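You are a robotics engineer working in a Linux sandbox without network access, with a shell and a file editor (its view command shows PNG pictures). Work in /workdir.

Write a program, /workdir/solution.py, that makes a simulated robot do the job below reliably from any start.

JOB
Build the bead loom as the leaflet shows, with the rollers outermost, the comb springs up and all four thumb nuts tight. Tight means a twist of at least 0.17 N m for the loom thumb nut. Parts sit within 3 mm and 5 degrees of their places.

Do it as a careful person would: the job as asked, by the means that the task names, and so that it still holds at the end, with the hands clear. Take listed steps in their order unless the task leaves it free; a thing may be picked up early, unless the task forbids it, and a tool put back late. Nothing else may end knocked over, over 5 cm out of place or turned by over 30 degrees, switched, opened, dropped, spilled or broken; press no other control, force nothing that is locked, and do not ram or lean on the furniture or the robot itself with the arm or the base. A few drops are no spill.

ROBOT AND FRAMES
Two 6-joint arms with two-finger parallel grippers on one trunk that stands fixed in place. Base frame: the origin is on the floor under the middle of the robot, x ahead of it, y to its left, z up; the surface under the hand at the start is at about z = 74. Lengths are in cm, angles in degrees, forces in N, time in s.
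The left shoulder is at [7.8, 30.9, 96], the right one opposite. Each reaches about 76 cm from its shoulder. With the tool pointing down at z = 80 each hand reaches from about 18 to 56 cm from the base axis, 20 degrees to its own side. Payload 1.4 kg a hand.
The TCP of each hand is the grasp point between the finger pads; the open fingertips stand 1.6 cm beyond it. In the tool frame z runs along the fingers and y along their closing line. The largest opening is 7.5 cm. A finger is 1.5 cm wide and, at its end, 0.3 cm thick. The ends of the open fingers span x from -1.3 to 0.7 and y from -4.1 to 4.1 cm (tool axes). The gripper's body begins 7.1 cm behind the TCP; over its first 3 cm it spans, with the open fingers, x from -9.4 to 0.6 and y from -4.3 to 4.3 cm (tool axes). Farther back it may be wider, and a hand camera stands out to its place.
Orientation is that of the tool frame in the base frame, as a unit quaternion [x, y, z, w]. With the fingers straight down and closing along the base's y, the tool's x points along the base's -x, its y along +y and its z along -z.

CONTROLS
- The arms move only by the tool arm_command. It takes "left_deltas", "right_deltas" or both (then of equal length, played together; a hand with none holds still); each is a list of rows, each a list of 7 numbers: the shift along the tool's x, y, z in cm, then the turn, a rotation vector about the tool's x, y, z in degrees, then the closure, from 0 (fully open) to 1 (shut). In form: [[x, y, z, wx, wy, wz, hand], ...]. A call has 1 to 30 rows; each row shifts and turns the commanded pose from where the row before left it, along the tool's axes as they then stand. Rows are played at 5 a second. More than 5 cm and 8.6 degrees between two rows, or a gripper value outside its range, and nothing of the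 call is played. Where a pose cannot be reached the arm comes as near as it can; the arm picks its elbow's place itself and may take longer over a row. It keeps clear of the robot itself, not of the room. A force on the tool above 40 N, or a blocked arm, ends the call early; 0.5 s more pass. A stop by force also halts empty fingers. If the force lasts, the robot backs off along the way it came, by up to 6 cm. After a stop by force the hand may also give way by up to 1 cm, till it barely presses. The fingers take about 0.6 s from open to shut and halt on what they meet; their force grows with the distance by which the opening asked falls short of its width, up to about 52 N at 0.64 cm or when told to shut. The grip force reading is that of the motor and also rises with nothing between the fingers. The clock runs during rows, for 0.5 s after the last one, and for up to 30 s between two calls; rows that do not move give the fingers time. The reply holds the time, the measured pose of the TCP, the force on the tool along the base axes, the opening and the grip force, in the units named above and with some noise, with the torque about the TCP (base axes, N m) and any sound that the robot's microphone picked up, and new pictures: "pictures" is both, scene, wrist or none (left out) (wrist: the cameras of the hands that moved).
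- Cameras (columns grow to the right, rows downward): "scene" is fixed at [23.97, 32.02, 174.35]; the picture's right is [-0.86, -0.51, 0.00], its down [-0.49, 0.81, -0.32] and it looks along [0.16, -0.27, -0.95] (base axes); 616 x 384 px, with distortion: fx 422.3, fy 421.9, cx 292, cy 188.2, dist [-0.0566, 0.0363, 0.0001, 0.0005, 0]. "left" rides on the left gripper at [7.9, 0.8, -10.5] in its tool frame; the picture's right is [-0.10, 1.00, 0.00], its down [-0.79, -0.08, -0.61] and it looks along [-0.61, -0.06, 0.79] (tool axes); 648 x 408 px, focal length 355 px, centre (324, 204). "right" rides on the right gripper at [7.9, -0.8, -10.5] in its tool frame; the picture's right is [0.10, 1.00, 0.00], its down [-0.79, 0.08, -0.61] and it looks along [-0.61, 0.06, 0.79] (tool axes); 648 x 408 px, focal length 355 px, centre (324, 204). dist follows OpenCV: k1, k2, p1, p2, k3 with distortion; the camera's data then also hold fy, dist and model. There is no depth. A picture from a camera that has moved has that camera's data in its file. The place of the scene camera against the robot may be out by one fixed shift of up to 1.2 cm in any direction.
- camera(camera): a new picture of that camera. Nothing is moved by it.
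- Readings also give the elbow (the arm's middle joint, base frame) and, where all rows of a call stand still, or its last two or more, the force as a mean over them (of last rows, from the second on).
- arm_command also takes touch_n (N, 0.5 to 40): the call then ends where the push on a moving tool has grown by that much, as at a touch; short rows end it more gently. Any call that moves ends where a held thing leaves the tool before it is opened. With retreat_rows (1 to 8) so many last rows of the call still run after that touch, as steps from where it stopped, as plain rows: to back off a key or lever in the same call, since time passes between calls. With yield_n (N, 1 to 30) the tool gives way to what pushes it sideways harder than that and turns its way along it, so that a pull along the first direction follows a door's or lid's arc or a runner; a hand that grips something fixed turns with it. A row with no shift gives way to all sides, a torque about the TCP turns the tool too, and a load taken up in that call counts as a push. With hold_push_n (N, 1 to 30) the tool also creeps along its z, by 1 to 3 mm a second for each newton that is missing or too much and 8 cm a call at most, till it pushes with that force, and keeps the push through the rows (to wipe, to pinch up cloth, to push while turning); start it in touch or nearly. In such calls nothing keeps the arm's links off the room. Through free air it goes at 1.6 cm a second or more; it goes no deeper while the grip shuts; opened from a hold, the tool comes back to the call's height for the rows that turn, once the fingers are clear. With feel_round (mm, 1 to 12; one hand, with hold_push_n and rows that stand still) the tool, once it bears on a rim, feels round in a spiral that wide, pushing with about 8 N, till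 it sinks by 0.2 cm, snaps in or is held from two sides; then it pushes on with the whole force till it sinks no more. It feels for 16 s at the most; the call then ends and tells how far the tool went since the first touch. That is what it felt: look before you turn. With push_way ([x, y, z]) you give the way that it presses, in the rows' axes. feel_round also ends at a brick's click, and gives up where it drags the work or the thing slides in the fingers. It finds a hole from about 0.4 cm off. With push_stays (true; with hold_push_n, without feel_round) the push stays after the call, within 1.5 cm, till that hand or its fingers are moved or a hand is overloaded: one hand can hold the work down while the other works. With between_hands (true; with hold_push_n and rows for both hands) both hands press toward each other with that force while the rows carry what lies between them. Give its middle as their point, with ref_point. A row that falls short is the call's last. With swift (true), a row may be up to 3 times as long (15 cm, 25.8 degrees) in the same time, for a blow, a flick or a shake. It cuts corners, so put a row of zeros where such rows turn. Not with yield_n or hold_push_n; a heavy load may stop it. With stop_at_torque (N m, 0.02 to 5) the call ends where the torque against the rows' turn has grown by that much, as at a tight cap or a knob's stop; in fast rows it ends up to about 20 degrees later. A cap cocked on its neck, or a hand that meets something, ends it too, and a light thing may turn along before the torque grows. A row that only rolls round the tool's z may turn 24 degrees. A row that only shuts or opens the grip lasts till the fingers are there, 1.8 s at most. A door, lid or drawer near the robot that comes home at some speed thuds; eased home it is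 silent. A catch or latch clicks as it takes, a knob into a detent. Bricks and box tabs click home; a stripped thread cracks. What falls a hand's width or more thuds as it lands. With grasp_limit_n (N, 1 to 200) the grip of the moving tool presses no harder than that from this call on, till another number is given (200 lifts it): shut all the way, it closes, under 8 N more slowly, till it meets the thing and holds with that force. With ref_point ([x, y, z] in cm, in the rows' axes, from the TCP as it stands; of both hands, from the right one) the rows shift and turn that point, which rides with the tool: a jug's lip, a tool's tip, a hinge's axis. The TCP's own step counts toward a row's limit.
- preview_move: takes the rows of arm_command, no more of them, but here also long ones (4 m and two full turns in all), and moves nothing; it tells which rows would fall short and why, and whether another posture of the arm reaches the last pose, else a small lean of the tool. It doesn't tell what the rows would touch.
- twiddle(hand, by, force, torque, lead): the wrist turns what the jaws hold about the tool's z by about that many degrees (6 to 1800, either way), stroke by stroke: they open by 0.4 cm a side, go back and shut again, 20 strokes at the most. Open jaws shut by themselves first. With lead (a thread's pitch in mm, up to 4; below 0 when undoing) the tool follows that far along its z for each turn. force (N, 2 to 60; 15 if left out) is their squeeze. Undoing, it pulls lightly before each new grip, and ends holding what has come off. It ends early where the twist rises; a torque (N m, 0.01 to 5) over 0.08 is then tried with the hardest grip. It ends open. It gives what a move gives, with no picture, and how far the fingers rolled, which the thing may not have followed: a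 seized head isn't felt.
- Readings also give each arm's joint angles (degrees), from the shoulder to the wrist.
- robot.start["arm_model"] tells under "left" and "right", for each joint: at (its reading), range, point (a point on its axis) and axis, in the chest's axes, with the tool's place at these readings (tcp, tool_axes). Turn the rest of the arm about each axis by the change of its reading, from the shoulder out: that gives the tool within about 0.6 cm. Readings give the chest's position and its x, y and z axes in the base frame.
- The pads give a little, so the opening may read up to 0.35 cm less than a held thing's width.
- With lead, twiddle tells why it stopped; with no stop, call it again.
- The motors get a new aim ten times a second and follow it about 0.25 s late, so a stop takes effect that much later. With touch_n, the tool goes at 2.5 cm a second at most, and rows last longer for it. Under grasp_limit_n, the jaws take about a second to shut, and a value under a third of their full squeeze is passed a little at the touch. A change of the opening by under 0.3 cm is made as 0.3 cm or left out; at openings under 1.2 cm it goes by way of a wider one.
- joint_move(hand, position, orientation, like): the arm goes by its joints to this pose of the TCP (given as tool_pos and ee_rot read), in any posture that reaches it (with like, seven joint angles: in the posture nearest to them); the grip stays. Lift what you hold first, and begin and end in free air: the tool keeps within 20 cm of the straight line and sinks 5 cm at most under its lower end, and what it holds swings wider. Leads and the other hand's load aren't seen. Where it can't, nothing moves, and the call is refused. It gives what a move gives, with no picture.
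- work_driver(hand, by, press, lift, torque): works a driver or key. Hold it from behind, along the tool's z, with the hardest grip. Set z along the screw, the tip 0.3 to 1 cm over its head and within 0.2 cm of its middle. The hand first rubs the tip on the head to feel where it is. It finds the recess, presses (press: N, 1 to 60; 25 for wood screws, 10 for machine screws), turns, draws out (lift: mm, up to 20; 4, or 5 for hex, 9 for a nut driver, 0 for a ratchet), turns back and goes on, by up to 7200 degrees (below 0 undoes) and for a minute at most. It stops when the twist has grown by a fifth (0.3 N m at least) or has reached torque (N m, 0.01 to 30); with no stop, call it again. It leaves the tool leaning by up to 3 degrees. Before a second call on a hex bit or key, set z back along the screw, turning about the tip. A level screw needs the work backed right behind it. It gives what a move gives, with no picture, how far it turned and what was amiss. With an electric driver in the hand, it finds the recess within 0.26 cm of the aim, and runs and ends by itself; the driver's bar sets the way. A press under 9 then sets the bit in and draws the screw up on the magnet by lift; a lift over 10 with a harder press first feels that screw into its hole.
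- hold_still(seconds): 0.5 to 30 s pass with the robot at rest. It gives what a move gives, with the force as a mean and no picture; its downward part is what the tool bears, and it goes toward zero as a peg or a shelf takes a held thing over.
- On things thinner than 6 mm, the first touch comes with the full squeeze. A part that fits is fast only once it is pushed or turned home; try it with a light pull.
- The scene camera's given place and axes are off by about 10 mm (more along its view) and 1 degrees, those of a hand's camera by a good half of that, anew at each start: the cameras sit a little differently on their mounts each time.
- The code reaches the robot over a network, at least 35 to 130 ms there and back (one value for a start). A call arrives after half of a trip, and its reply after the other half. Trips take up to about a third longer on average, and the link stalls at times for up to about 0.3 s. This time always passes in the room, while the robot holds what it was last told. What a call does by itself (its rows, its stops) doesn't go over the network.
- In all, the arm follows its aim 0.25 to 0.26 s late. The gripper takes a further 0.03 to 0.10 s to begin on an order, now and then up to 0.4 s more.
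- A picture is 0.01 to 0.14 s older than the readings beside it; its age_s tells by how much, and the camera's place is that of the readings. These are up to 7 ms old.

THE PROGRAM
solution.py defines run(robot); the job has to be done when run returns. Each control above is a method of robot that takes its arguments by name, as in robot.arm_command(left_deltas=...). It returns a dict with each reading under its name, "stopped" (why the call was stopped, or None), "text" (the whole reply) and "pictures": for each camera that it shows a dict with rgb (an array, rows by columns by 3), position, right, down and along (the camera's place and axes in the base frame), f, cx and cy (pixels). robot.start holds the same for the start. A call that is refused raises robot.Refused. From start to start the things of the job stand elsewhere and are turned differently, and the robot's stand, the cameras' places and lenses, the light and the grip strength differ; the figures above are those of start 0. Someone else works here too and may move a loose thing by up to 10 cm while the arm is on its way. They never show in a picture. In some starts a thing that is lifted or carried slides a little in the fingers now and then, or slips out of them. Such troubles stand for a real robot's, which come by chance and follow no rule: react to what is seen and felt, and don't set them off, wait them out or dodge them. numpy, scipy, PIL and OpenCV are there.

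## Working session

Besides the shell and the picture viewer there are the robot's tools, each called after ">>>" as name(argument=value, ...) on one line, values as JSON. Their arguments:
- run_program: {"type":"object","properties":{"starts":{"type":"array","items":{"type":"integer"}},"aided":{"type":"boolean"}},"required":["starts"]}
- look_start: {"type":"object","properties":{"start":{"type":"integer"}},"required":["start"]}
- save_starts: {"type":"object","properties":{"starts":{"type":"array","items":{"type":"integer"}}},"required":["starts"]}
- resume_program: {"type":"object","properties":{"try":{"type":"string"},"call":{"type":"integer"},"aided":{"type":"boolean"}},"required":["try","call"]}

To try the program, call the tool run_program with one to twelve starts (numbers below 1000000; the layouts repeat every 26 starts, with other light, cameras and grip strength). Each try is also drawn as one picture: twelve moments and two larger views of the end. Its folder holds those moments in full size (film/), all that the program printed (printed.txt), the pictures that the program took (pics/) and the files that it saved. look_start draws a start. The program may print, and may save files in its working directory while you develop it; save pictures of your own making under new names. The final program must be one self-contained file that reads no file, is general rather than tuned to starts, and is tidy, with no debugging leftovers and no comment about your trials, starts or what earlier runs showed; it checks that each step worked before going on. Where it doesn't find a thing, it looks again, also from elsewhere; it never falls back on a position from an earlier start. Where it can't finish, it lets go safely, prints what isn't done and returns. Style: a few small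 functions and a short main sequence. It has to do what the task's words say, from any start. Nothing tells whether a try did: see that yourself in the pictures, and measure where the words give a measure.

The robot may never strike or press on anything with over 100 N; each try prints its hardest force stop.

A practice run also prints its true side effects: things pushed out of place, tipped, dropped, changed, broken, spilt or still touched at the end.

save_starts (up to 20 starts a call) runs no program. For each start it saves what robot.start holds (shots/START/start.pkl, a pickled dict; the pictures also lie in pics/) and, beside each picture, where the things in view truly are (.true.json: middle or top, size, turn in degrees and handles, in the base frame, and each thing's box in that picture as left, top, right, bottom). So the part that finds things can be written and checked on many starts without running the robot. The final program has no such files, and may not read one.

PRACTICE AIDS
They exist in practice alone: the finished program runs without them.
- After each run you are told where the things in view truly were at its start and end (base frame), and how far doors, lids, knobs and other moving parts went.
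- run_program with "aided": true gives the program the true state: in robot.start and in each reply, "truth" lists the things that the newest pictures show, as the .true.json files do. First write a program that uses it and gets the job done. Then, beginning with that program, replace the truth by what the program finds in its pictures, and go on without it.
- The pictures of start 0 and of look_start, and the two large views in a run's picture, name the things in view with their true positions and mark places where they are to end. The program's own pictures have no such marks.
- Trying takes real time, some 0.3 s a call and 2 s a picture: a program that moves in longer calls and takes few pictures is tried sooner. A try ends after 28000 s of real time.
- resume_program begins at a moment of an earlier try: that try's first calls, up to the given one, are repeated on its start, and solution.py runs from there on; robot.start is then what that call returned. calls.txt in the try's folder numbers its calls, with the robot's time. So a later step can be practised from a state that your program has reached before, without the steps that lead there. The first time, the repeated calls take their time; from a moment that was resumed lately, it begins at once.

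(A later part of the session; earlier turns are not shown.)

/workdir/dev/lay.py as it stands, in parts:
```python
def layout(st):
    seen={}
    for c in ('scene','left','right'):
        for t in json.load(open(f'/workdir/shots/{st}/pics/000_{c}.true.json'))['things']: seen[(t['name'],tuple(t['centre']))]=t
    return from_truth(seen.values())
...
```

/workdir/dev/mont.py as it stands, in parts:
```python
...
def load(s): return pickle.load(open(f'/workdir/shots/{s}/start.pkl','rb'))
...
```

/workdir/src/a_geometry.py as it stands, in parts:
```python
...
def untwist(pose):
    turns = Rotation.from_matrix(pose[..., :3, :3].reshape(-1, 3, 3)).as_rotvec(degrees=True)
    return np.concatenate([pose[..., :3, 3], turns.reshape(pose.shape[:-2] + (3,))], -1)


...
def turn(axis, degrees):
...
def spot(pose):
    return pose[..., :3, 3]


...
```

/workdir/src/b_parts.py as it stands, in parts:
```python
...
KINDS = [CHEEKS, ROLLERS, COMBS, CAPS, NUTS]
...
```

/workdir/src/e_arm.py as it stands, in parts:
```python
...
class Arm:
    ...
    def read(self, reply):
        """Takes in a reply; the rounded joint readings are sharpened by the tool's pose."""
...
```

```bash
cd /workdir; cat src/e_arm.py
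```

```text
# ---------------------------------------------------------------- the arms

DOWN = turn(Y, 180)
WRIST = shift(4.4, 0, 16.63)
LINKS = np.array([26.4, 25.224, 7.4])
ELBOW_BEND = 13.76
LOWEST = np.array([-140, -60, 24, -86, -86, -116.0])
HIGHEST = np.array([140, 110, 165, 86, 86, 116.0])
FRICTION = np.array([0.42, 1.6, 0.95, 1.2, 1.15, 0.92])   # how far a moving joint trails its command
DROOP = np.array([0.05, 0.25, 0.05, 0.05, 0, -0.05])      # how far a free joint rests beyond its command
FLEX = np.array([0.33, 0.04, 0.03, 0.07, 0.1, 0.08])      # share of that lag by which the link trails the motor
FOLDED = np.array([25, -2, 96, 76, 0, 0.0])
SAFE_HEIGHT = TABLE + 11
DOUBT = np.array([1.5] * 3 + [2.5] * 3 + [1.2] * 3 + [0.6] * 2 + [0.12] * 3 + [0.6] * 3)


class Trouble(Exception):
    """A step did not work out and has to be planned anew."""


def pointing(yaw, pitch=0.0, roll=0.0):
    """The tool's orientation, its fingers leaning forward by the pitch."""
    return turn(Z, yaw) @ turn(Y, -np.asarray(pitch)) @ turn(X, roll) @ DOWN


def link_angles(q):
    return np.radians(np.cumsum(q[..., 1:4], -1) - [0, ELBOW_BEND, 0])


def wrist_turn(q):
    return turn(Y, q[..., 1:4].sum(-1) - 180) @ turn(X, q[..., 4]) @ turn(Z, q[..., 5]) @ DOWN


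def forward(q):
    """The tool's pose relative to the shoulder for joint angles."""
    links = link_angles(q)
    return turn(Z, q[..., 0]) @ shift(2 + np.sin(links) @ LINKS, 0, np.cos(links) @ LINKS) @ wrist_turn(q) @ WRIST


def inverse(pose):
    """Joint angles for a pose relative to the shoulder; NaN where it is out of reach."""
    x, y, z = np.moveaxis(spot(pose @ inv(WRIST)), -1, 0)
    swing = np.degrees(np.arctan2(y, x))
    m = turn(Z, -swing) @ pose @ DOWN
    lean = np.arctan2(m[..., 0, 2], m[..., 2, 2]) + np.pi
    out, up = np.hypot(x, y) - 2 - LINKS[2] * np.sin(lean), z - LINKS[2] * np.cos(lean)
    cosine = (out ** 2 + up ** 2 - LINKS[0] ** 2 - LINKS[1] ** 2) / (2 * LINKS[0] * LINKS[1])
    elbow = np.arccos(np.where(abs(cosine) <= 1, cosine, np.nan))
    shoulder = np.arctan2(out, up) - np.arctan2(LINKS[1] * np.sin(elbow), LINKS[0] + LINKS[1] * np.cos(elbow))
    rest = [shoulder, elbow, lean - shoulder - elbow, -np.arcsin(np.clip(m[..., 1, 2], -1, 1)), np.arctan2(m[..., 1, 0], m[..., 1, 1])]
    return np.stack([swing, *np.degrees(rest)], -1) + [0, 0, ELBOW_BEND, -ELBOW_BEND, 0, 0]


def sag(q):
    """How far the arm's own weight bends its joints beyond their readings."""
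    upper, fore, last = np.moveaxis(np.sin(link_angles(q)), -1, 0)
    hand = wrist_turn(q)[..., :3, :3] @ [-0.22, 0, 1]
    outer, none = last + hand[..., 0], 0 * last
    return np.stack([none, 0.41 * (upper + 0.7 * fore + 0.2 * outer), -0.12 * (fore + 0.3 * outer),
                     0.44 * outer, -0.24 * hand[..., 1], none], -1)


def joint_room(q):
    """Distance to the nearest joint limit; negative beyond it or out of reach."""
    return np.nan_to_num(np.minimum(q - LOWEST, HIGHEST - q).min(-1), nan=-99)


def eased(start, end, count):
    share = np.arange(1, count + 1) / count
    return start + (0.5 * share + 0.5 * share ** 2 * (3 - 2 * share))[:, None] * (end - start)


class Arm:
    """One arm. Poses are true ones: the readings corrected by what the camera has shown."""

    def __init__(self, robot, name):
        self.robot, self.name, self.side = robot, name, 1 if name == "left" else -1
        self.shoulder = shift(6, 30 * self.side, 96)
        self.errors = np.zeros(len(DOUBT))
        self.mount = shift(7.94, 0.77 * self.side, -10.48) @ turn(Z, 5.6 * self.side) @ turn(Y, -37.7) @ turn(Z, 90)
        self.mat = np.log([94.0, 114.0, 92.0])
        self.closure, self.load = 0.0, None
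        self.read(robot.start)
        self.command = self.motors.copy()

    def read(self, reply):
        """Takes in a reply; the rounded joint readings are sharpened by the tool's pose."""
        a = reply[self.name + "_joint angles"]
        q = np.array([-self.side * a[0], a[1], a[3], a[4], self.side * (a[5] - 90), self.side * a[6]])
        pose = shift(*reply[self.name + "_tool_pos"])
        pose[:3, :3] = Rotation.from_quat(reply[self.name + "_ee_rot"]).as_matrix()
        misses = untwist(inv(pose) @ self.shoulder @ forward(q + np.vstack([np.zeros(6), np.eye(6) * 0.01]))) / np.repeat([0.015, 0.05], 3)
        slopes = np.vstack([(misses[1:] - misses[0]).T / 0.01, np.eye(6) / 0.03])
        self.motors = q - np.linalg.lstsq(slopes, np.r_[misses[0], np.zeros(6)], rcond=None)[0]
        self.gap, self.reply = reply[self.name + "_finger_gap"], reply

    @property
    def angles(self):
        return self.motors - FLEX * np.clip(self.command - self.motors, -2 * FRICTION, 2 * FRICTION)

    @property
    def tool(self):
        return self.pose_at(self.angles)

    def pose_at(self, angles, errors=None):
        e = self.errors if errors is None else errors
        return self.shoulder @ twist(np.r_[e[6:11], 0]) @ forward(angles + sag(angles) + e[:6]) @ twist(e[11:])

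    def angles_for(self, pose):
        e = self.errors
        q = inverse(inv(self.shoulder @ twist(np.r_[e[6:11], 0])) @ pose @ inv(twist(e[11:]))) - e[:6]
        return q - sag(q)

    def resync(self):
        """In free air: sets the commanded pose outright, so that it is known again."""
        q = np.clip(self.motors - DROOP, LOWEST, HIGHEST)
        pose = self.shoulder @ forward(q)
        try:
            self.read(self.robot.joint_move(hand=self.name, position=spot(pose).tolist(),
                                            orientation=Rotation.from_matrix(pose[:3, :3]).as_quat().tolist()))
            self.command = q
        except self.robot.Refused:
            self.command = self.motors - DROOP

    def play(self, commands, closures=None, **options):
        """Runs through commanded joint angles, one to a row. Returns why the robot stopped, if it did."""
        closures = np.broadcast_to(self.closure if closures is None else closures, len(commands))
        rows, ends = [], [self.command]
        for command, closure in zip(np.clip(commands, LOWEST - 2, HIGHEST + 2), closures):
            for parts in itertools.count(1):
                path = np.linspace(ends[-1], command, parts + 1)
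                steps = untwist(inv(forward(path[:-1])) @ forward(path[1:]))
                if norm(steps[:, :3], axis=1).max() < 4.9 and norm(steps[:, 3:], axis=1).max() < 8.5:
                    break
            rows += [[*map(float, step), float(closure)] for step in steps]
            ends += list(path[1:])
        for first in range(0, len(rows), 30):
            batch = rows[first:first + 30]
            self.read(self.robot.arm_command(**{self.name + "_deltas": batch}, **options))
            self.command, self.closure = ends[first + len(batch)], batch[-1][6]
            if self.reply["stopped"]:
                self.command = self.motors - DROOP
                return self.reply["stopped"]
        return None

    def lead(self, change, share=1.0):
        """How far the command has to be ahead of the joints for them to make such a change."""
        return share * FRICTION * (1 + FLEX) * np.sign(change) * (abs(change) > 0.06) - DROOP

    def follow(self, path, **options):
        """Takes the joints along a path, the command leading by their friction."""
        path = np.vstack([self.angles, path])
        changes = np.diff(path, axis=0)
        changes = np.where(abs(changes.sum(0)) > 0.1, changes * 20, 0)
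        commands = path[1:] + self.lead(changes, 0.8)
        return self.play(np.vstack([path[0] + self.lead(changes[0], 0.8), commands]), **options)

    def glide(self, goal, step=1.0, **options):
        """Moves the tool straight to a pose, by about that many cm a row."""
        way = untwist(inv(self.tool) @ goal)
        count = int(max(norm(way[:3]) / step, norm(way[3:]) / (3 * step))) + 1
        path = self.angles_for(self.tool @ twist(eased(np.zeros(6), way, count)))
        if joint_room(path).min() < -1.5:
            raise Trouble("the way is out of reach")
        self.check(self.follow(path, **options))

    def settle(self, goal, point=(0, 0, 0), within=0.06, tries=12):
        """Brings a point of the tool onto the line along which the shoulder alone would lower it to its goal."""
        here = shift(*point)
        nudges = np.vstack([np.zeros(6), np.eye(6) * 0.01])
        tolerance = np.array([within, within, 0.2, 0.9, 0.9, 0.6])
        for attempt in range(tries + 1):
            poses = self.pose_at(self.angles + nudges) @ here
            misses = np.c_[spot(goal @ here) - spot(poses), untwist(goal @ here @ inv(poses))[:, 3:]]
            fall = misses[2, :3] - misses[0, :3]
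            misses[:, :2] -= misses[:, 2:3] * fall[:2] / fall[2]
            misses /= tolerance
            size = max(norm(misses[0, :2]), abs(misses[0, 2:]).max())
            if size < 1 or attempt == tries:
                return size
            slopes, active = (misses[0] - misses[1:]).T / 0.01, np.ones(6, bool)
            for _ in range(3):
                change = np.linalg.lstsq(np.vstack([slopes * active, np.diag([2.5, 1.5, 2.5, 1, 1, 0.6])]), np.r_[misses[0], np.zeros(6)], rcond=None)[0]
                active = abs(change) > np.minimum([0.06, 0.15, 0.15, 0.08, 0.06, 0.15], 0.9 * abs(change).max())
            self.creep(change * active)

    def creep(self, change):
        """Moves joints by a little and lets the others rest."""
        way, lag = np.sign(change), self.command - self.motors + DROOP
        taken_up = np.maximum(way * lag, 0.7 * FRICTION)
        push = way * (taken_up + np.maximum(0.85 * abs(change), 0.1 * FRICTION))
        stay = np.clip(lag, -0.6 * FRICTION, 0.6 * FRICTION)
        self.check(self.play([self.motors - DROOP + np.where(way != 0, push, stay)] * 2))

    def relax(self):
        self.play([self.angles - DROOP])

    def set_gap(self, gap, **options):
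        self.play([self.command] * 2, np.clip(1 - gap / OPEN, 0, 1), **options)

    def points(self):
        """The hand and its load as points in the tool's frame."""
        load = [] if self.load is None else [carry(self.load.held, self.load.kind.shape.corners)]
        return np.vstack([hand_points(self.gap), *load])

    def way_out(self, angles, points):
        """Joint angles from these on up, till the hand is above everything on the table."""
        tool = self.pose_at(angles)
        rise = max(SAFE_HEIGHT - carry(tool, points)[:, Z].min(), 0)
        path = self.angles_for(shift(z=np.linspace(0, rise, 2 + int(rise / 1.8))[1:]) @ tool)
        return np.vstack([angles, path[np.cumprod(joint_room(path) > 0) > 0]])

    def travel(self, goal, bodies):
        """Goes up, across and down to a pose, drawing the arm in on the way if it has to."""
        points, end = self.points(), self.angles_for(goal)
        if joint_room(end) < -1.5:
            raise Trouble("the pose is out of reach")
        near = norm(spot(goal) - spot(self.tool)) < 6 and abs(end - self.angles).max() < 25
        if near and clearance(carry(self.pose_at(eased(self.angles, end, 6)), points), bodies).min() > 0.8:
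            path = eased(self.angles, end, 4)
        else:
            up, down = self.way_out(self.angles, points), self.way_out(end, points)[::-1]
            middle = (up[-1] + down[0]) / 2
            ways = [self.across([up[-1], middle * (1 - pull) + pull * np.r_[middle[0], FOLDED[1:4], middle[4:]], down[0]], points)
                    for pull in (0, 0.4, 0.8)]
            across = max(ways, key=lambda way: clearance(carry(self.pose_at(way), points), bodies, 2.0).min().round(1))
            path = np.vstack([up[1:], across, down[1:]])
        self.check(self.follow(path))

    def across(self, stations, points):
        first, middle, last = stations
        count = 2 + int(max((abs(last - first) / [3.5, 4, 6, 6, 6, 6]).max(), norm(middle - (first + last) / 2) / 3))
        share = eased(np.zeros(1), np.ones(1), count)
        path = first + share * (last - first) + 4 * share * (1 - share) * (middle - (first + last) / 2)
        path = np.vstack([first, path])
        for _ in range(3):
            poses = self.pose_at(path)
            lack = np.maximum(SAFE_HEIGHT - carry(poses, points)[..., Z].min(1), 0)
            path[:, 1] -= np.degrees(lack / norm(spot(poses) - spot(self.shoulder), axis=1))
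        return path

    def check(self, stopped):
        if stopped:
            raise Trouble(stopped)

    def look(self):
        """Lets the joints come to rest and takes a picture."""
        lag = np.clip(self.command - self.motors + DROOP, -0.6 * FRICTION, 0.6 * FRICTION)
        self.play([self.motors - DROOP + lag], pictures="wrist")
        pictures = self.reply.get("pictures") or self.robot.camera(camera=self.name)["pictures"]
        view = View(pictures[self.name], self.tool @ self.mount, hand_bodies(self.tool, self.gap), self.mat)
        self.mat = view.mat
        return view
```

```bash
cd /workdir; cat src/f_plan.py src/g_bench.py
```

```text
# ---------------------------------------------------------------- planning

ROBOT_STAND = Shape([box((-10, 12.5), 45, (60, 90))], step=20)
HOVER = 4.0
REGRIP_COST = 5.0


def clearance(clouds, bodies, enough=1.0):
    """The least distance, up to `enough`, between each cloud of points and the bodies."""
    least = np.full(clouds.shape[:-1], enough)
    lows, highs = clouds.min((0, 1)), clouds.max((0, 1))
    for shape, pose in bodies:
        corners = carry(pose, shape.corners)
        low, high = corners.min(0) - enough, corners.max(0) + enough
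        if (low < highs).all() and (high > lows).all():
            near = ((clouds > low) & (clouds < high)).all(-1)
            least[near] = np.minimum(least[near], shape.distances(carry(inv(pose), clouds[near])).min(-1))
    return least.min(-1)


def way_up(tool):
    """The steepest direction in which the hand can draw off without its pads touching the part."""
    closing = tool[..., :3, Y]
    return unit([0, 0, 1] - closing * closing[..., 2:])


def raised(tool, height):
    return shift(*np.moveaxis(way_up(tool) * height, -1, 0)) @ tool


def approach_gap(width):
    return min(width + 1.5, OPEN)


def hold_costs(arm, kind, pose, bodies, floor=TABLE):
    """For each way to hold a part that lies at this pose: its cost, and the tool's pose."""
    tools = pose @ kind.alike[:, None] @ kind.holds
    lean = angle_between(tools[..., :3, Z], np.array([0, 0, -1]))
    usable = (lean < 66) & (abs(tools[..., Z, Y]) < 0.45)
    room = np.full(lean.shape, -99.0)
    room[usable] = np.minimum(*[joint_room(arm.angles_for(raised(tools[usable], h))) for h in (0, HOVER)])
    costs = (lean / 40) ** 2 + 2 * np.clip(1 - room / 14, 0, 1) ** 2 + 6 * tools[..., Z, Y] ** 2
    costs[room < 2.5] = np.inf
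    worth_checking = np.isfinite(costs) & (costs <= np.sort(costs, 0)[:12][-1])
    costs[~worth_checking] = np.inf
    for width in set(kind.widths):
        chosen = worth_checking & (kind.widths == width)
        if chosen.any():
            clouds = carry(tools[chosen], hand_points(approach_gap(width)))
            free = clearance(clouds, bodies)
            above = clouds[..., Z].min(1) - floor
            costs[chosen] += np.where((free > 0.05) & (above > 0.1), 3 * np.clip(1 - free / 0.6, 0, 1) ** 2 + np.clip(1 - above / 0.3, 0, 1), np.inf)
    best = costs.argmin(0)
    columns = np.arange(len(best))
    return costs[best, columns], tools[best, columns]


@dataclass
class Transfer:
    """One pick and one put with the same hold. Without a seat, the part is only set down for a new hold."""
    arm: Arm
    part: Part
    hold: int
    pick: np.ndarray
    put: np.ndarray
    seat: int
    cost: float

    @property
    def width(self):
        return self.part.kind.widths[self.hold]

    @property
    def goal(self):
        return self.put @ inv(self.part.kind.holds[self.hold])


def best_transfer(arms, part, tables, place, seat=None):
    """The cheapest direct transfer between two places, given each arm's table of holds at both."""
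    options = []
    for arm in arms:
        (pick_costs, picks), (put_costs, puts) = tables(arm, part), tables(arm, place)
        costs = pick_costs + put_costs + part.kind.costs
        hold = costs.argmin()
        options.append(Transfer(arm, part, hold, picks[hold], puts[hold], seat, costs[hold]))
    return min(options, key=lambda transfer: transfer.cost)


def table_of_holds(bodies_for):
    """A function that gives an arm's holds on a part, and works each out only once."""
    known = {}

    def tables(arm, part):
        if (arm, part) not in known:
            floor = min(TABLE, carry(part.pose, part.kind.shape.corners)[:, Z].min())
            known[arm, part] = hold_costs(arm, part.kind, part.pose, bodies_for(part), floor)
        return known[arm, part]
    return tables


def plan_next(bench, kind):
    """The transfer to make next so that all loose parts of a kind get to their seats most easily."""
    parts = sorted(bench.loose(kind), key=lambda part: part.pose[X, 3])
    seats = {seat: Part(kind, bench.base @ kind.seats[seat]) for seat in bench.free_seats(kind)}
    now = table_of_holds(lambda part: bench.bodies(part) if part in parts else bench.bodies(*parts))
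    later = table_of_holds(lambda part: bench.bodies(*parts))

    def cost(part, seat, tables):
        ends = sum(min(tables(arm, end)[0].min() for arm in bench.arms) for end in (part, seats[seat]))
        return min(best_transfer(bench.arms, part, tables, seats[seat]).cost, ends + REGRIP_COST, 99)

    def rest(part, seat):
        others = [other for other in parts if other is not part]
        return min(sum(cost(*pair, later) for pair in zip(others, order))
                   for order in itertools.permutations(set(seats) - {seat}))

    open_seats = [seat for seat in seats if seat < 2 or seat - 2 not in seats]
    part, seat = min(itertools.product(parts, open_seats), key=lambda pair: cost(*pair, now) + rest(*pair) + 0.05 * parts.index(pair[0]))
    direct = best_transfer(bench.arms, part, now, seats[seat], seat)
    if direct.cost < REGRIP_COST:
        return direct
    return plan_regrip(bench, part, seats[seat], direct)


def plan_regrip(bench, part, seated, direct):
    """The first transfer of the cheapest chain of transfers from where the part lies to its seat."""
    tables = table_of_holds(lambda _: bench.bodies(part))
    kind, best = part.kind, direct
    for rests in (kind.rests[:1], kind.rests):
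        stops = [Part(kind, pose) for pose in bench.free_places(part, rests)]
        to_go = {stop: best_transfer(bench.arms, stop, tables, seated).cost for stop in stops}
        if len(rests) > 1:
            good = [stop for stop in stops if np.isfinite(to_go[stop])]
            to_go = {stop: min([to_go[stop]] + [best_transfer(bench.arms, stop, tables, other).cost + to_go[other] + REGRIP_COST / 2
                                                for other in good]) for stop in stops}
        for stop in stops:
            first = best_transfer(bench.arms, part, tables, stop)
            first.cost += to_go[stop] + REGRIP_COST / 2
            best = min(best, first, key=lambda transfer: transfer.cost)
        if np.isfinite(best.cost):
            return best
    raise Trouble(f"no way to bring a {kind.name} to its place")


# ---------------------------------------------------------------- what lies on the bench

LYING = (0.5, 0.5, 0.25, 1.0, 1.0, 6.0)
CALIBRATION_VIEWS = [  # place on the base, then yaw from the arm's heading, pitch, roll and distance
    (0, 2, 0, 15, 0, 34), (0, 9, 55, 5, 0, 27), (0, 10, -60, 8, 0, 25), (2, -8, 0, 40, 0, 27),
    (0, -6, -35, 28, 15, 29), (-1, 11, 10, -3, -15, 24), (0, 3, 40, 30, -12, 24), (0, 11, -15, 25, 20, 23)]
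SURVEY_VIEWS = [  # place relative to the base, on the arm's own side, and yaw from the arm's heading
    (-2, 31, 0), (11, 26, 0), (13, 8, 0), (-4, 42, -30), (-11, 12, -35), (7, 38, 25), (13, 15, -45),
    (-9, 28, 50), (-6, 52, 0), (13, 0, 35), (0, 22, -60), (-11, 0, 0), (4, 44, -50), (15, 22, 45)]


def viewpoint(arm, target, yaw, pitch, roll, distance, bodies):
    """A reachable pose, near the one asked for, whose camera sees the target just clear of the fingertips."""
    heading = np.degrees(np.arctan2(*(np.array(target) - spot(arm.shoulder))[1::-1]))
    yaws, pitches, distances = np.meshgrid(np.arange(-60, 61, 15), np.arange(-30, 41, 5), np.arange(-3, 16, 3))
    change = ((yaws / 30) ** 2 + (pitches / 12) ** 2 + (distances / 6) ** 2).ravel()
    sight = spot(arm.mount) + (distance + distances.reshape(-1, 1)) * [-0.43, 0, 0.9]
    poses = shift(*target) @ pointing(heading + yaw + yaws.ravel(), pitch + pitches.ravel(), roll) @ shift(*-sight.T)
    usable = np.flatnonzero(joint_room(arm.angles_for(poses)) > 3)
    for index in usable[change[usable].argsort()]:
        cloud = carry(poses[index:index + 1], arm.points())
        if cloud[..., Z].min() > SAFE_HEIGHT - 1 and clearance(cloud, bodies, 3.0)[0] > 2.9:
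            return poses[index]
    return None


def patches(mask, least):
    """The pixels of each connected patch of a mask, the largest first."""
    closed = cv2.morphologyEx(mask.astype(np.uint8), cv2.MORPH_CLOSE, np.ones((5, 5)))
    count, labels = cv2.connectedComponents(cv2.morphologyEx(closed, cv2.MORPH_OPEN, np.ones((3, 3))))
    found = [np.argwhere(labels == label)[:, ::-1] for label in np.flatnonzero(np.bincount(labels.ravel()) >= least) if label]
    return sorted(found, key=len, reverse=True)


def find_on_patch(view, shape, colour, pixels, rests, height, bodies, spread=(0.6, 0.6, 0.4, 1.5, 1.5, 8)):
    """The best match of a body to a coloured patch, over its ways to lie on a top of that height."""
    best, mask = Match(LEVEL), view.blurred(colour, 1)
    unknown = view.cover([*view.hand, *bodies]) & ~view.masks[colour]
    mask = np.where(unknown, 0.5, mask).astype(np.float32)
    for rank, rest in enumerate(rests):
        middle = carry(rest, shape.centre)[0]
        places = view.on_plane(pixels[RANDOM.integers(len(pixels), size=(1500, 2))].mean(1), height + middle[Z])
        poses = shift(places[:, X], places[:, Y], height) @ turn(Z, RANDOM.uniform(0, 360, 1500)) @ shift(*-middle[:2]) @ rest
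        fill = sample(mask, view.project(carry(poses, shape.core))).mean(1)
        for pose in poses[np.argsort(-fill)[:4]]:
            match = view.locate(shape, colour, pose, spread, bodies)
            if match.score > best.score + 0.05 * (rank > 0):
                best = match
            if best.edges > 0.85 and best.colour > 0.85 and shape is not CHEEK:
                break
    return best


class Bench:
    """The two arms, and what they know of the things on the table."""

    def __init__(self, robot):
        self.arms = [Arm(robot, "left"), Arm(robot, "right")]
        self.base = self.room = self.rack = self.tray = None
        self.parts, self.working = [], None

    def loose(self, kind):
        return [part for part in self.parts if part.kind is kind and part.seat is None]

    def free_seats(self, kind):
        taken = {part.seat for part in self.parts if part.kind is kind}
        return [seat for seat in range(len(kind.seats)) if seat not in taken]

    def bodies(self, *without):
        fixed = [(ROBOT_STAND, LEVEL), (ROOM, self.room), (BASE, self.base), (RACK, self.rack), (TRAY, self.tray)]
        parts = [part.body for part in self.parts if part not in without and part.held is None]
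        return [(shape, pose) for shape, pose in fixed if pose is not None] + parts

    def free_places(self, part, rests):
        """Poses in which a part could be set down, on the base or before it, clear of all else."""
        tops = [(0, y, BASE_TOP) for y in (-4, 4)] + [(-11.5, y, 0) for y in (-6, 6)]
        yaws = [0] if part.kind is NUTS else np.arange(0, 360 / len(part.kind.alike[:2]), 30)
        shape, poses = part.kind.shape, []
        for (x, y, z), yaw, rest in itertools.product(tops, yaws, rests):
            pose = self.base @ shift(x, y, z) @ turn(Z, yaw) @ shift(*-carry(rest, shape.centre)[0, :2]) @ rest
            cloud = carry(pose, np.vstack([shape.corners, shape.edges[::3, :3]]))
            others = [body for body in self.bodies(part) if z == 0 or body[0] is not BASE]
            on_top = abs(carry(inv(self.base), cloud)[:, X] - x).max() < (5.5 if z else 4)
            if on_top and clearance(cloud[None], others, 1.5)[0] > 1.2:
                poses.append(pose)
        return poses

    def use(self, arm):
        """Makes this the working arm, and gets the other out of its way."""
        if self.working is not arm:
            if self.working is not None:
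                self.park(self.working)
            self.working = arm

    def park(self, arm):
        arm.travel(arm.pose_at(FOLDED * [arm.side, 1, 1, 1, 1, 1]), self.bodies())

    def view_from(self, arm, target, yaw=0, pitch=10, roll=0, distance=33):
        pose = viewpoint(arm, target, yaw, pitch, roll, distance, self.bodies())
        if pose is None:
            return None
        self.use(arm)
        arm.travel(pose, self.bodies())
        return arm.look()

    def find_base(self, arm):
        """Looks over the middle of the table till the base shows, and fits the camera to the fingers there."""
        for x, y, yaw in [(43, 7, 0), (43, 7, 25), (40, 14, 0), (46, 0, 0), (43, 7, -25)]:
            target = (x, y, TABLE) if self.base is None else spot(self.base)
            view = self.view_from(arm, target, yaw * arm.side + 20 * arm.side, 15, 0, 42)
            if view is None:
                continue
            arm.set_gap(2.6)
            narrow, gap = arm.look(), arm.gap
            arm.set_gap(OPEN)
            share, mount = fit_camera_mount([view, narrow], [arm.gap, gap], arm.mount)
            if share < 0.6:
                continue
            arm.mount = mount
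            view = arm.look()
            matches = [find_on_patch(view, BASE, "wood", pixels, [LEVEL], TABLE, [], (1.5, 1.5, 1.5, 3, 3, 4))
                       for pixels in patches(view.masks["wood"], 6000)[:2]]
            match = max(matches, key=lambda m: m.score, default=Match(LEVEL))
            if match.edges > 0.75 and match.seen > 100 and match.colour > 0.7:
                pose = match.pose @ HALF_TURN[int(match.pose[X, X] < 0)]
                return view, pose
        raise Trouble("the base is not to be seen")

    def calibrate(self, arm):
        """Learns the arm's errors from pictures of the base, taken from all round."""
        view, pose = self.find_base(arm)
        if self.base is None:
            self.base = self.room = shift(pose[X, 3], pose[Y, 3], TABLE) @ turn(Z, untwist(pose)[5])
        sightings = []

        def note(view, match):
            spread = inv(match.information + np.eye(6) * 0.01) * 0.12 + np.diag(np.repeat([0.04, 0.07], 3) ** 2)
            sightings.append((arm.angles, inv(view.eye) @ match.pose @ shift(*BASE.centre), np.linalg.cholesky(inv(spread)).T))
            angles, seen, weights = map(np.array, zip(*sightings))

            def misses(errors):
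                expected = inv(arm.pose_at(angles, errors) @ arm.mount) @ self.base @ shift(*BASE.centre)
                return (weights @ untwist(inv(seen) @ expected)[..., None]).ravel()
            fit = least_squares(lambda e: np.r_[np.arcsinh(misses(e) / 3) * 3, e / DOUBT], arm.errors)
            arm.errors = fit.x

        note(view, view.locate(BASE, "wood", pose, (1, 1, 1, 2, 2, 2), axes=pose))
        for extra, (x, y, yaw, pitch, roll, distance) in itertools.product((0, 20), CALIBRATION_VIEWS):
            if len(sightings) > len(CALIBRATION_VIEWS):
                break
            target = spot(self.base @ shift(x, y * arm.side, BASE_TOP))
            view = self.view_from(arm, target, (yaw + extra) * arm.side, pitch, roll * arm.side, distance)
            doubt = max(0.3, 2.0 / len(sightings))
            match = view and view.locate(BASE, "wood", self.base, np.repeat([doubt, 1.5 * doubt], 3), axes=self.base)
            if match and match.edges > 0.8 and match.seen > 60:
                note(view, match)
        if len(sightings) < 5:
            raise Trouble("the base shows too badly to calibrate by")

    def on_table(self, point):
        x, y, z = carry(inv(self.room), point)[0]
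        return -17.5 < x < 26 and x + abs(y) < 63 and abs(y) < 68 and -1 < z < 8

    def missing(self):
        return [kind for kind in KINDS if sum(part.kind is kind for part in self.parts) < len(kind.seats)]

    def note_holders(self, view, arm):
        """Finds the rack with its cheeks, or the tray, whichever is on this arm's side."""
        if (self.rack if arm.side > 0 else self.tray) is not None:
            return
        shape = FULL_RACK if arm.side > 0 else TRAY
        spread = cv2.morphologyEx(view.masks["brown"].astype(np.uint8), cv2.MORPH_OPEN, np.ones((3, 3)))
        pixels = np.argwhere(spread)[:, ::-1]
        places = carry(inv(self.room), view.on_plane(pixels, TABLE + 1.5))
        pixels = pixels[(abs(places[:, X]) < 15) & (places[:, Y] * arm.side > 18) & (places[:, Y] * arm.side < 50)]
        if len(pixels) < 1500:
            return
        match = find_on_patch(view, shape, "brown", pixels, [LEVEL], TABLE, [part.body for part in self.parts], (1.2, 1.2, 0.15, 0.3, 0.3, 8))
        if match.edges < 0.55 or match.seen < 60:
            return
        if arm.side < 0:
            self.tray = match.pose
            return
        self.rack = match.pose
        cheeks = [Part(CHEEKS, self.rack @ slot) for slot in RACK_SLOTS]
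        self.parts += cheeks
        for cheek in cheeks * 2:
            ways = [view.locate(CHEEK, "wood", cheek.pose @ way, (0.2, 0.2, 0.1, 0.3, 0.3, 1), self.bodies(cheek)) for way in HALF_TURN]
            cheek.pose = max(ways, key=lambda m: m.score).pose

    def note_parts(self, view):
        """Adds the parts that the picture shows and that were not known."""
        for kind in self.missing():
            if kind is CHEEKS and self.rack is None:
                continue
            for _ in range(2):
                known = [part.body for part in self.parts if part.kind is kind] + [(BASE, self.base)] * (kind is CHEEKS)
                for pixels in patches(view.masks[kind.colour] & ~view.cover(known, 5), 120)[:7]:
                    place = view.on_plane(pixels.mean(0)[None], TABLE + 1)
                    if kind not in self.missing() or not self.on_table(place):
                        continue
                    over_base = (abs(carry(inv(self.base), place)[0, :2]) < [9, 19]).all()
                    matches = [find_on_patch(view, kind.shape, kind.colour, pixels, kind.rests, TABLE + height, self.bodies())
                               for height in (0.2, BASE_TOP)[:1 + over_base]]
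                    match = max(matches, key=lambda m: m.score)
                    if match.good and self.is_new(kind, match.pose):
                        self.parts.append(Part(kind, match.pose))

    def is_new(self, kind, pose):
        core = carry(pose, kind.shape.core)
        inside = [(shape.distances(carry(inv(other), core)).min(1) < 0).mean() for shape, other in self.bodies()]
        return self.on_table(spot(pose)[None]) and max(inside) < 0.3

    def survey(self, near=None):
        """Looks over the table, from one place after another, till every part is known."""
        views = [(arm, spot(self.room @ shift(x, y * arm.side)), yaw * arm.side)
                 for group in (SURVEY_VIEWS[:3], SURVEY_VIEWS[3:]) for arm in self.arms[::-1] for x, y, yaw in group]
        if near is not None:
            views.sort(key=lambda view: norm(view[1] - near))
            views = [(self.working, near, yaw) for yaw in (0, 40, -40)] + views
        for arm, target, yaw in views:
            if not self.missing():
                return
            view = self.view_from(arm, target, yaw)
            if view:
                self.note_parts(view)
                if near is None:
                    self.note_holders(view, arm)
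```

```bash
cd /workdir; cat dev/hooks.py dev/build.py dev/m1.py dev/lib.py dev/lay.py
```

```text
# ---- dev hooks
import pickle,time,traceback,os
np.set_printoptions(precision=2,suppress=True,linewidth=200)
LOG=open('log.txt','w'); T0=time.time(); CALLS=[0]; SIM=[0]; VIEWS=[]
def log(*a): print('[%d %.0fs]'%(CALLS[0],SIM[0]),*a,file=LOG,flush=True)
def fmt(T): return '%s'%untwist(T)
NAMES={id(v):k for k,v in list(globals().items()) if isinstance(v,Shape)}
class Spy:
    def __init__(s,r): s.r=r; s.start=r.start; s.Refused=r.Refused; s.truth=r.start.get('truth')
    def __getattr__(s,n):
        def f(**k):
            try: d=getattr(s.r,n)(**k)
            except s.r.Refused as e: CALLS[0]+=1; log('REFUSED',n,e); raise
            CALLS[0]+=1; SIM[0]=d.get('time',SIM[0]); s.truth=d.get('truth') or s.truth
            t=d['text']; extra=[l for l in t.split('\n') if not l.startswith(('time:','left_','right_','chest','picture'))and l.strip()]
            if d.get('stopped') or (extra and n!='camera'): log('TEXT',n,d.get('stopped'),extra)
            return d
        return f
_vinit=View.__init__
def vinit(s,picture,eye,hand,mat):
    _vinit(s,picture,eye,hand,mat); s.n=len(VIEWS); VIEWS.append(1)
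    pickle.dump(dict(pic={k:(cv2.imencode('.png',v)[1] if k=='rgb' else v) for k,v in picture.items()},eye=eye,tool=hand[0][1],gap=2*abs((inv(hand[0][1])@hand[1][1])[1,3]),mat=mat),open('v%03d.pkl'%s.n,'wb'))
View.__init__=vinit
MATCHES=[]
_locate=View.locate
def locate(s,shape,colour,guess,spread,bodies=(),axes=None):
    m=_locate(s,shape,colour,guess,spread,bodies,axes); MATCHES.append((s.n,NAMES.get(id(shape),'FRAME'),guess,m.pose,m.seen,m.edges,m.colour,spread))
    if traceback.extract_stack()[-2].name!='find_on_patch': log('  v%d'%s.n,NAMES.get(id(shape),'FRAME'),'n%d e%.2f c%.2f'%(m.seen,m.edges,m.colour),'at',spot(m.pose),'d',spot(m.pose)-spot(guess),untwist(m.pose@inv(guess))[3:])
    return m
View.locate=locate
_fop=find_on_patch
def find_on_patch(view,shape,colour,pixels,*a,**k):
    m=_fop(view,shape,colour,pixels,*a,**k); log('  v%d patch'%view.n,NAMES.get(id(shape)),len(pixels),'n%d e%.2f c%.2f'%(m.seen,m.edges,m.colour),fmt(m.pose)); return m
_settle=Arm.settle
def settle(s,*a,**k):
    c=CALLS[0]; r=_settle(s,*a,**k); log('  settle %.2f in %d'%(r,CALLS[0]-c),'lag',s.command-s.motors); return r
Arm.settle=settle
def snapshot(b):
    return dict(calls=CALLS[0],arms=[{k:v for k,v in vars(a).items() if k not in('robot','reply','load')} for a in b.arms],loads=[b.parts.index(a.load) if a.load else None for a in b.arms],
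        fixed={k:v for k,v in vars(b).items() if k not in('arms','parts','working')},working=b.working and b.working.name,
        parts=[(KINDS.index(p.kind),{k:v for k,v in vars(p).items() if k!='kind'}) for p in b.parts])
def checkpoint(b,tag=''):
    pickle.dump(snapshot(b),open('state%04d.pkl'%CALLS[0],'wb')); pickle.dump(MATCHES,open('matches.pkl','wb')); log('CHECKPOINT',tag,'real %.0f cpu %.0f'%(time.time()-T0,time.process_time()))
def restore(robot,S):
    b=Bench(robot); vars(b).update(S['fixed']); b.parts=[Part(KINDS[k],**v) for k,v in S['parts']]; CALLS[0]=S['calls']
    for a,v,l in zip(b.arms,S['arms'],S['loads']): vars(a).update(v); a.load=None if l is None else b.parts[l]
    b.working={a.name:a for a in b.arms}.get(S['working']); return b
def show(b):
    log('base',fmt(b.base),'rack',b.rack is not None and fmt(b.rack),'tray',b.tray is not None and fmt(b.tray))
    for p in b.parts: log('   ',p.kind.name,p.seat,carry(p.pose,p.kind.shape.centre)[0],untwist(p.pose)[3:])
# usage: build.py main.py [state.pkl]  -> solution.py with dev hooks
import sys,glob,base64
s=''.join(open(f).read() for f in sorted(glob.glob('/workdir/src/*.py')))
if len(sys.argv)>1:
    s+='\n'+open('/workdir/dev/hooks.py').read()
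    s+='\nSTATE=%s\n'%('pickle.loads(__import__("base64").b64decode(%r))'%base64.b64encode(open(sys.argv[2],'rb').read()) if len(sys.argv)>2 else None)
    s+=open(sys.argv[1]).read()
    s+='''
def run(robot):
    try: main(Spy(robot))
    except Exception: log(traceback.format_exc()); print(traceback.format_exc()[-600:])
    pickle.dump(MATCHES,open('matches.pkl','wb')); log('END real %.0f cpu %.0f'%(time.time()-T0,time.process_time()))
'''
open('/workdir/solution.py','w').write(s.rstrip()+'\n'); compile(s,'solution.py','exec')
def main(robot):
    b=Bench(robot)
    for a in b.arms: a.resync()
    b.park(b.arms[1])
    for a in b.arms:
        b.calibrate(a); log(a.name,a.errors,untwist(a.mount))
    checkpoint(b); b.survey(); show(b); checkpoint(b)
import glob,pickle,sys,os,json,time
for _f in sorted(glob.glob('/workdir/src/*.py')): exec(compile(open(_f).read(),_f,'exec'))
np.set_printoptions(precision=2,suppress=True,linewidth=200)
def campose(pic):
    T=np.eye(4); T[:3]=np.c_[pic['right'],pic['down'],pic['along'],pic['position']]; return T
def overlay(view,rgb,items,sc=2,crop=None,hand=False):
    im=cv2.resize(rgb[:,:,::-1].copy(),None,fx=sc,fy=sc,interpolation=cv2.INTER_CUBIC)
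    def dots(px,col):
        for u,v in px:
            if abs(u)<3000 and abs(v)<3000: cv2.circle(im,(int(((u+.5)*sc-.5)*16),int(((v+.5)*sc-.5)*16)),12,col,-1,cv2.LINE_AA,4)
    for i,(sh,T) in enumerate(items):
        idx,o=view.visible_edges(sh,T,[b for j,b in enumerate(items) if j!=i]); px=view.project(carry(T,sh.edges[idx,:3])); dots(px[o],(0,255,255)); dots(px[~o],(255,255,0))
    if hand:
        for sh,T in view.hand: dots(view.project(carry(T,sh.edges[:,:3])),(255,0,255))
    im=im[::-1,::-1].copy()
    if crop is not None: im=im[crop[1]*sc:crop[3]*sc,crop[0]*sc:crop[2]*sc]
    return im
def montage(ims,cols,name='a'):
    H=max(i.shape[0] for i in ims);W=max(i.shape[1] for i in ims)
    ims=[cv2.copyMakeBorder(i,0,H-i.shape[0],0,W-i.shape[1],0) for i in ims]
    while len(ims)%cols: ims.append(ims[0]*0)
    cv2.imwrite(f'/workdir/view/{name}.png',np.vstack([np.hstack(ims[i:i+cols]) for i in range(0,len(ims),cols)]))
def layout(st):
    seen={}
    for c in ('scene','left','right'):
        for t in json.load(open(f'/workdir/shots/{st}/pics/000_{c}.true.json'))['things']: seen[(t['name'],tuple(t['centre']))]=t
    return from_truth(seen.values())
def from_truth(T):
    parts=[];B=None
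    for t in T:
        n=t['name'];P=shift(*t['centre'])@turn(Z,t['yaw'])
        if n=='loom base': B=P@turn(Z,90)@shift(z=-1.1)
        if n=='loom cheek': parts.append(Part(CHEEKS,P@shift(z=-2.55)))
        if n=='saddle cap': parts.append(Part(CAPS,P@shift(z=-.1)))
        if n=='warp roller': parts.append(Part(ROLLERS,P@turn(X,90)))
        if n=='comb bar': parts.append(Part(COMBS,P@turn(Z,90)@shift(z=-.55)))
        if n=='loom thumb nut': parts.append(Part(NUTS,P))
    return B,parts
class Rob: pass
def arms(st=0):
    r=Rob(); r.start=pickle.load(open(f'/workdir/shots/{st}/start.pkl','rb')); return [Arm(r,n) for n in ('left','right')]
```

```bash
cd /workdir; sed -i 's/extra=\[l for l in t.split(.\\n.) if not l.startswith((.time:.,.left_.,.right_.,.chest.,.picture.))and l.strip()\]/extra=[l for l in t.split("\\n") if not l.startswith(("time:","left_","right_","chest","picture"))and l.strip() and "joints allow a turn" not in l]/' dev/hooks.py; grep -n "extra=" dev/hooks.py
cat > dev/cmp1.py <<'E'
exec(open('/workdir/dev/lib.py').read()); exec(open('/workdir/dev/lay.py').read())
for d in sys.argv[1:]:
    st=int(d.split('start')[1].strip('/')); S=pickle.load(open(sorted(glob.glob(d+'/state*.pkl'))[-1],'rb')); B,P=layout(st%26)
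    b=S['fixed']['base']; print(d,'base',untwist(b)[[0,1,5]],'true',untwist(B)[[0,1,5]],'rack',S['fixed']['rack'] is not None,'tray',S['fixed']['tray'] is not None)
    if B[0,0]<0: B=B@turn(Z,180)
    for k,v in S['parts']:
        kind=KINDS[k]; rel=inv(b)@v['pose']; c=[inv(B)@p.pose for p in P if p.kind is kind]
        t=min(c,key=lambda t:norm(spot(t)-spot(rel)))
        ang=min(norm(untwist(inv(t)@rel@a)[3:]) for a in kind.alike)
        print('   ',kind.name,spot(rel),'err',spot(rel)-spot(t),'%.0f'%ang)
E
python3 dev/cmp1.py runs/010_start*; grep -h "^\[[0-9 s]*\] \(left\|right\) \[" runs/010_start*/log.txt; grep -h "END\|CHECK\|Trace" runs/010_start*/log.txt
```

```text
15:            t=d['text']; extra=[l for l in t.split("\n") if not l.startswith(("time:","left_","right_","chest","picture"))and l.strip() and "joints allow a turn" not in l]
runs/010_start0 base [48.3   8.65  3.42] true [47.3  7.1  0. ] rack True tray True
    roller [ -5.23 -29.36   1.97] err [-0.23 -0.16  0.07] 1
    roller [ -5.19 -23.98   1.95] err [-0.19 -0.18  0.05] 2
    comb bar [ -9.26 -39.     0.52] err [-4.26 -0.4  -0.83] 2
    cap [13.8  14.95  0.56] err [-0.4  -0.55 -0.04] 3
    cap [ 15.99 -26.93   0.33] err [-0.01 -0.13 -0.27] 1
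    cap [12.86 -6.57  0.73] err [-0.54 -0.57  0.13] 1
    cap [ 13.46 -39.52   0.6 ] err [-0.34 -0.22 -0.  ] 1
    thumb nut [  5.65 -43.65   0.53] err [-0.15 -0.25 -0.17] 3
    thumb nut [  9.36 -36.93   0.74] err [3.56 6.47 0.04] 1
    thumb nut [ 11.31 -20.04   0.59] err [-0.19 -0.14 -0.11] 4
    cheek [-4.94 25.61  1.91] err [-5.24 -1.89 -0.04] 0
    cheek [ 0.18 27.59  1.92] err [-0.12  0.09 -0.03] 0
    cheek [ 5.31 29.55  1.94] err [-0.19  0.05 -0.01] 0
    cheek [10.45 31.53  1.91] err [-0.15  0.13 -0.04] 0
    comb bar [ -2.94 -39.41   0.79] err [ 2.06 -0.81 -0.56] 0
    thumb nut [-13.13 -45.     0.42] err [-0.13 -0.1  -0.28] 4
runs/010_start13 base [43.81 14.19  2.79] true [43.8 10.6  0. ] rack True tray True
    roller [-12.94 -22.81   1.6 ] err [-0.24 -0.21  0.4 ] 3
    cap [ 14.19 -15.25   0.32] err [ 0.19  0.05 -0.28] 2
    thumb nut [  9.9  -42.98   0.53] err [ 4.7  -9.88 -0.17] 2
    thumb nut [  5.   -33.28   0.77] err [-0.2  -0.18  0.07] 2
    thumb nut [ 10.09 -22.29   0.64] err [-0.11 -0.19 -0.06] 0
    thumb nut [ 19.34 -27.02   0.63] err [-0.16 -0.22 -0.07] 4
    roller [ 15.33 -36.12   1.37] err [-0.37  0.08  0.17] 3
    cap [12.99  5.16  0.4 ] err [-0.21  0.06 -0.2 ] 1
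    cap [13.8  14.24  0.51] err [-0.3  -0.16 -0.09] 2
    cap [11.96 -4.36  1.48] err [-1.54  0.64  0.88] 89
    cheek [-4.31 34.14  2.13] err [0.09 0.24 0.18] 0
    cheek [ 0.26 31.04  2.13] err [0.16 0.24 0.18] 0
    cheek [ 4.9  27.94  2.07] err [0.2  0.14 0.12] 0
    cheek [ 9.37 24.84  2.09] err [0.17 0.14 0.14] 0
    comb bar [ -8.1  -44.9    0.45] err [-0.2 -0.  -0.2] 1
    comb bar [  1.82 -44.49   0.67] err [-0.28  0.01  0.02] 1
runs/010_start19 base [47.9  11.24  1.87] true [47.3 14.2  0. ] rack True tray True
    roller [ -5.64 -29.48   2.03] err [-0.64 -0.28  0.13] 2
    roller [-14.39 -26.27   1.53] err [-0.69 -0.37  0.33] 1
    comb bar [ 18.54 -34.9    0.5 ] err [-0.46 -0.3  -0.15] 1
    cap [-14.14 -14.5    0.24] err [-0.54  0.   -0.36] 0
    cap [13.88 15.03  0.57] err [-1.12 -0.97 -0.03] 2
    cap [ 13.89 -14.78   0.69] err [-1.01 -0.28  0.09] 1
    thumb nut [  2.92 -43.95   0.69] err [-0.58 -0.25 -0.01] 1
    thumb nut [  6.31 -22.87   0.69] err [-0.79 -0.27 -0.01] 5
    thumb nut [ 16.64 -22.79   0.63] err [-0.76 -0.29 -0.07] 1
    cap [14.35 -1.01  0.21] err [-0.55 -0.31 -0.39] 2
    thumb nut [ 11.62 -41.43   0.67] err [ 8.12  2.27 -0.03] 2
    cheek [-6.7  29.61  2.  ] err [-0.   -0.09  0.05] 1
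    cheek [-1.25 30.03  1.99] err [-0.05 -0.07  0.04] 0
    cheek [ 4.25 30.46  1.94] err [ 0.05 -0.04 -0.01] 1
    cheek [ 9.86 30.89  1.78] err [ 0.16 -0.11 -0.17] 1
    comb bar [-12.44 -43.51   0.53] err [-0.34 -0.21 -0.12] 1
runs/010_start3 base [37.54  9.62 -0.13] true [36.7 10.6  0. ] rack True tray True
    roller [ -5.27 -29.19   2.01] err [-0.27  0.01  0.11] 3
    roller [  9.72 -19.62   1.22] err [-0.38  0.08  0.02] 2
    comb bar [  8.22 -36.15   0.59] err [-0.18  0.05 -0.06] 2
    cap [10.54 21.54  0.59] err [-0.86 -0.66 -0.01] 2
    cap [ 16.55 -39.94   1.35] err [ 1.05 -1.94  0.75] 88
    thumb nut [-12.12 -16.23   0.33] err [-25.92   9.97  -0.37] 1
    thumb nut [ 12.48 -44.27   0.65] err [-0.12  0.03 -0.05] 4
    thumb nut [ 13.62 -26.12   0.6 ] err [-0.18  0.08 -0.1 ] 1
    thumb nut [ 17.93 -28.17   0.67] err [-0.37  0.13 -0.03] 0
    cap [ 15.41 -38.25   0.47] err [-0.09 -0.25 -0.13] 0
    cap [14.49  3.8   0.41] err [-0.21 -0.3  -0.19] 2
    cheek [-13.4   28.28   2.08] err [-5.6  -0.62  0.13] 180
    cheek [-8.07 28.75  2.09] err [-0.27 -0.15  0.14] 0
    cheek [-2.62 29.33  2.08] err [-0.32 -0.17  0.13] 0
    cheek [ 2.83 29.91  2.02] err [-0.27 -0.19  0.07] 0
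    comb bar [-11.38 -44.29   0.51] err [-0.28 -0.09 -0.14] 1
[31 68s] left [ 3.94  0.82 -0.06 -0.55 -0.76 -4.13 -0.54 -1.3   0.29 -0.21 -0.64  0.01  0.02 -0.23 -0.08 -0.16  0.2 ] [  7.92   0.79 -11.12 -28.61 -31.42  91.46]
[54 120s] right [ 3.25 -0.45 -0.1  -2.68  0.3  -2.23  1.97 -1.09 -0.03  0.23 -0.14 -0.03  0.01 -0.17  0.11  0.02  0.1 ] [  8.16  -0.32 -10.07 -30.63 -27.66  80.65]
[29 62s] left [ 2.42  0.17 -1.03 -2.78 -0.73 -2.44 -2.57  1.98 -0.01  0.05 -0.55 -0.03 -0.04  0.05 -0.14  0.01  0.22] [  8.44   1.1  -11.08 -28.3  -31.87  91.32]
[52 115s] right [ 2.66  0.57  0.63  0.18  0.38 -3.09  2.23  1.46  0.13  0.23 -0.89 -0.08  0.04 -0.23  0.1   0.02  0.1 ] [  7.01  -1.53  -9.85 -30.52 -26.64  81.53]
[29 65s] left [ 0.79  0.26  0.15  3.02  2.7  -1.07  1.41 -4.42 -0.38 -0.39 -0.83 -0.04  0.02 -0.3  -0.14 -0.14  0.02] [  8.01   0.68  -9.92 -28.3  -31.86  92.29]
[54 121s] right [ 2.79 -0.58  1.16  4.07 -3.82  1.86  3.47 -3.49  0.21  0.41  0.05  0.01 -0.18  0.11  0.   -0.19  0.24] [  8.24  -0.46 -10.69 -31.18 -27.3   80.9 ]
[29 59s] left [ 0.47 -0.32  1.02  1.51 -1.49 -0.22  1.92 -0.98  0.21 -0.03 -0.21  0.    0.05 -0.11  0.02  0.   -0.09] [  7.21   1.28  -9.55 -29.21 -31.1   92.07]
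[52 110s] right [-0.15 -0.64  0.64 -0.83 -1.01  2.46  0.35 -0.5   0.2  -0.25 -0.03 -0.06 -0.03 -0.1   0.04 -0.15 -0.09] [  8.79  -0.88 -11.43 -31.44 -28.03  81.34]
[54 120s] CHECKPOINT  real 168 cpu 7
[70 162s] CHECKPOINT  real 224 cpu 16
[70 162s] END real 224 cpu 16
[52 115s] CHECKPOINT  real 163 cpu 6
[68 158s] CHECKPOINT  real 221 cpu 16
[68 158s] END real 221 cpu 16
[54 121s] CHECKPOINT  real 169 cpu 7
[78 185s] CHECKPOINT  real 250 cpu 15
[78 185s] END real 250 cpu 15
[52 110s] CHECKPOINT  real 156 cpu 5
[68 152s] CHECKPOINT  real 208 cpu 12
[68 152s] END real 208 cpu 12
```

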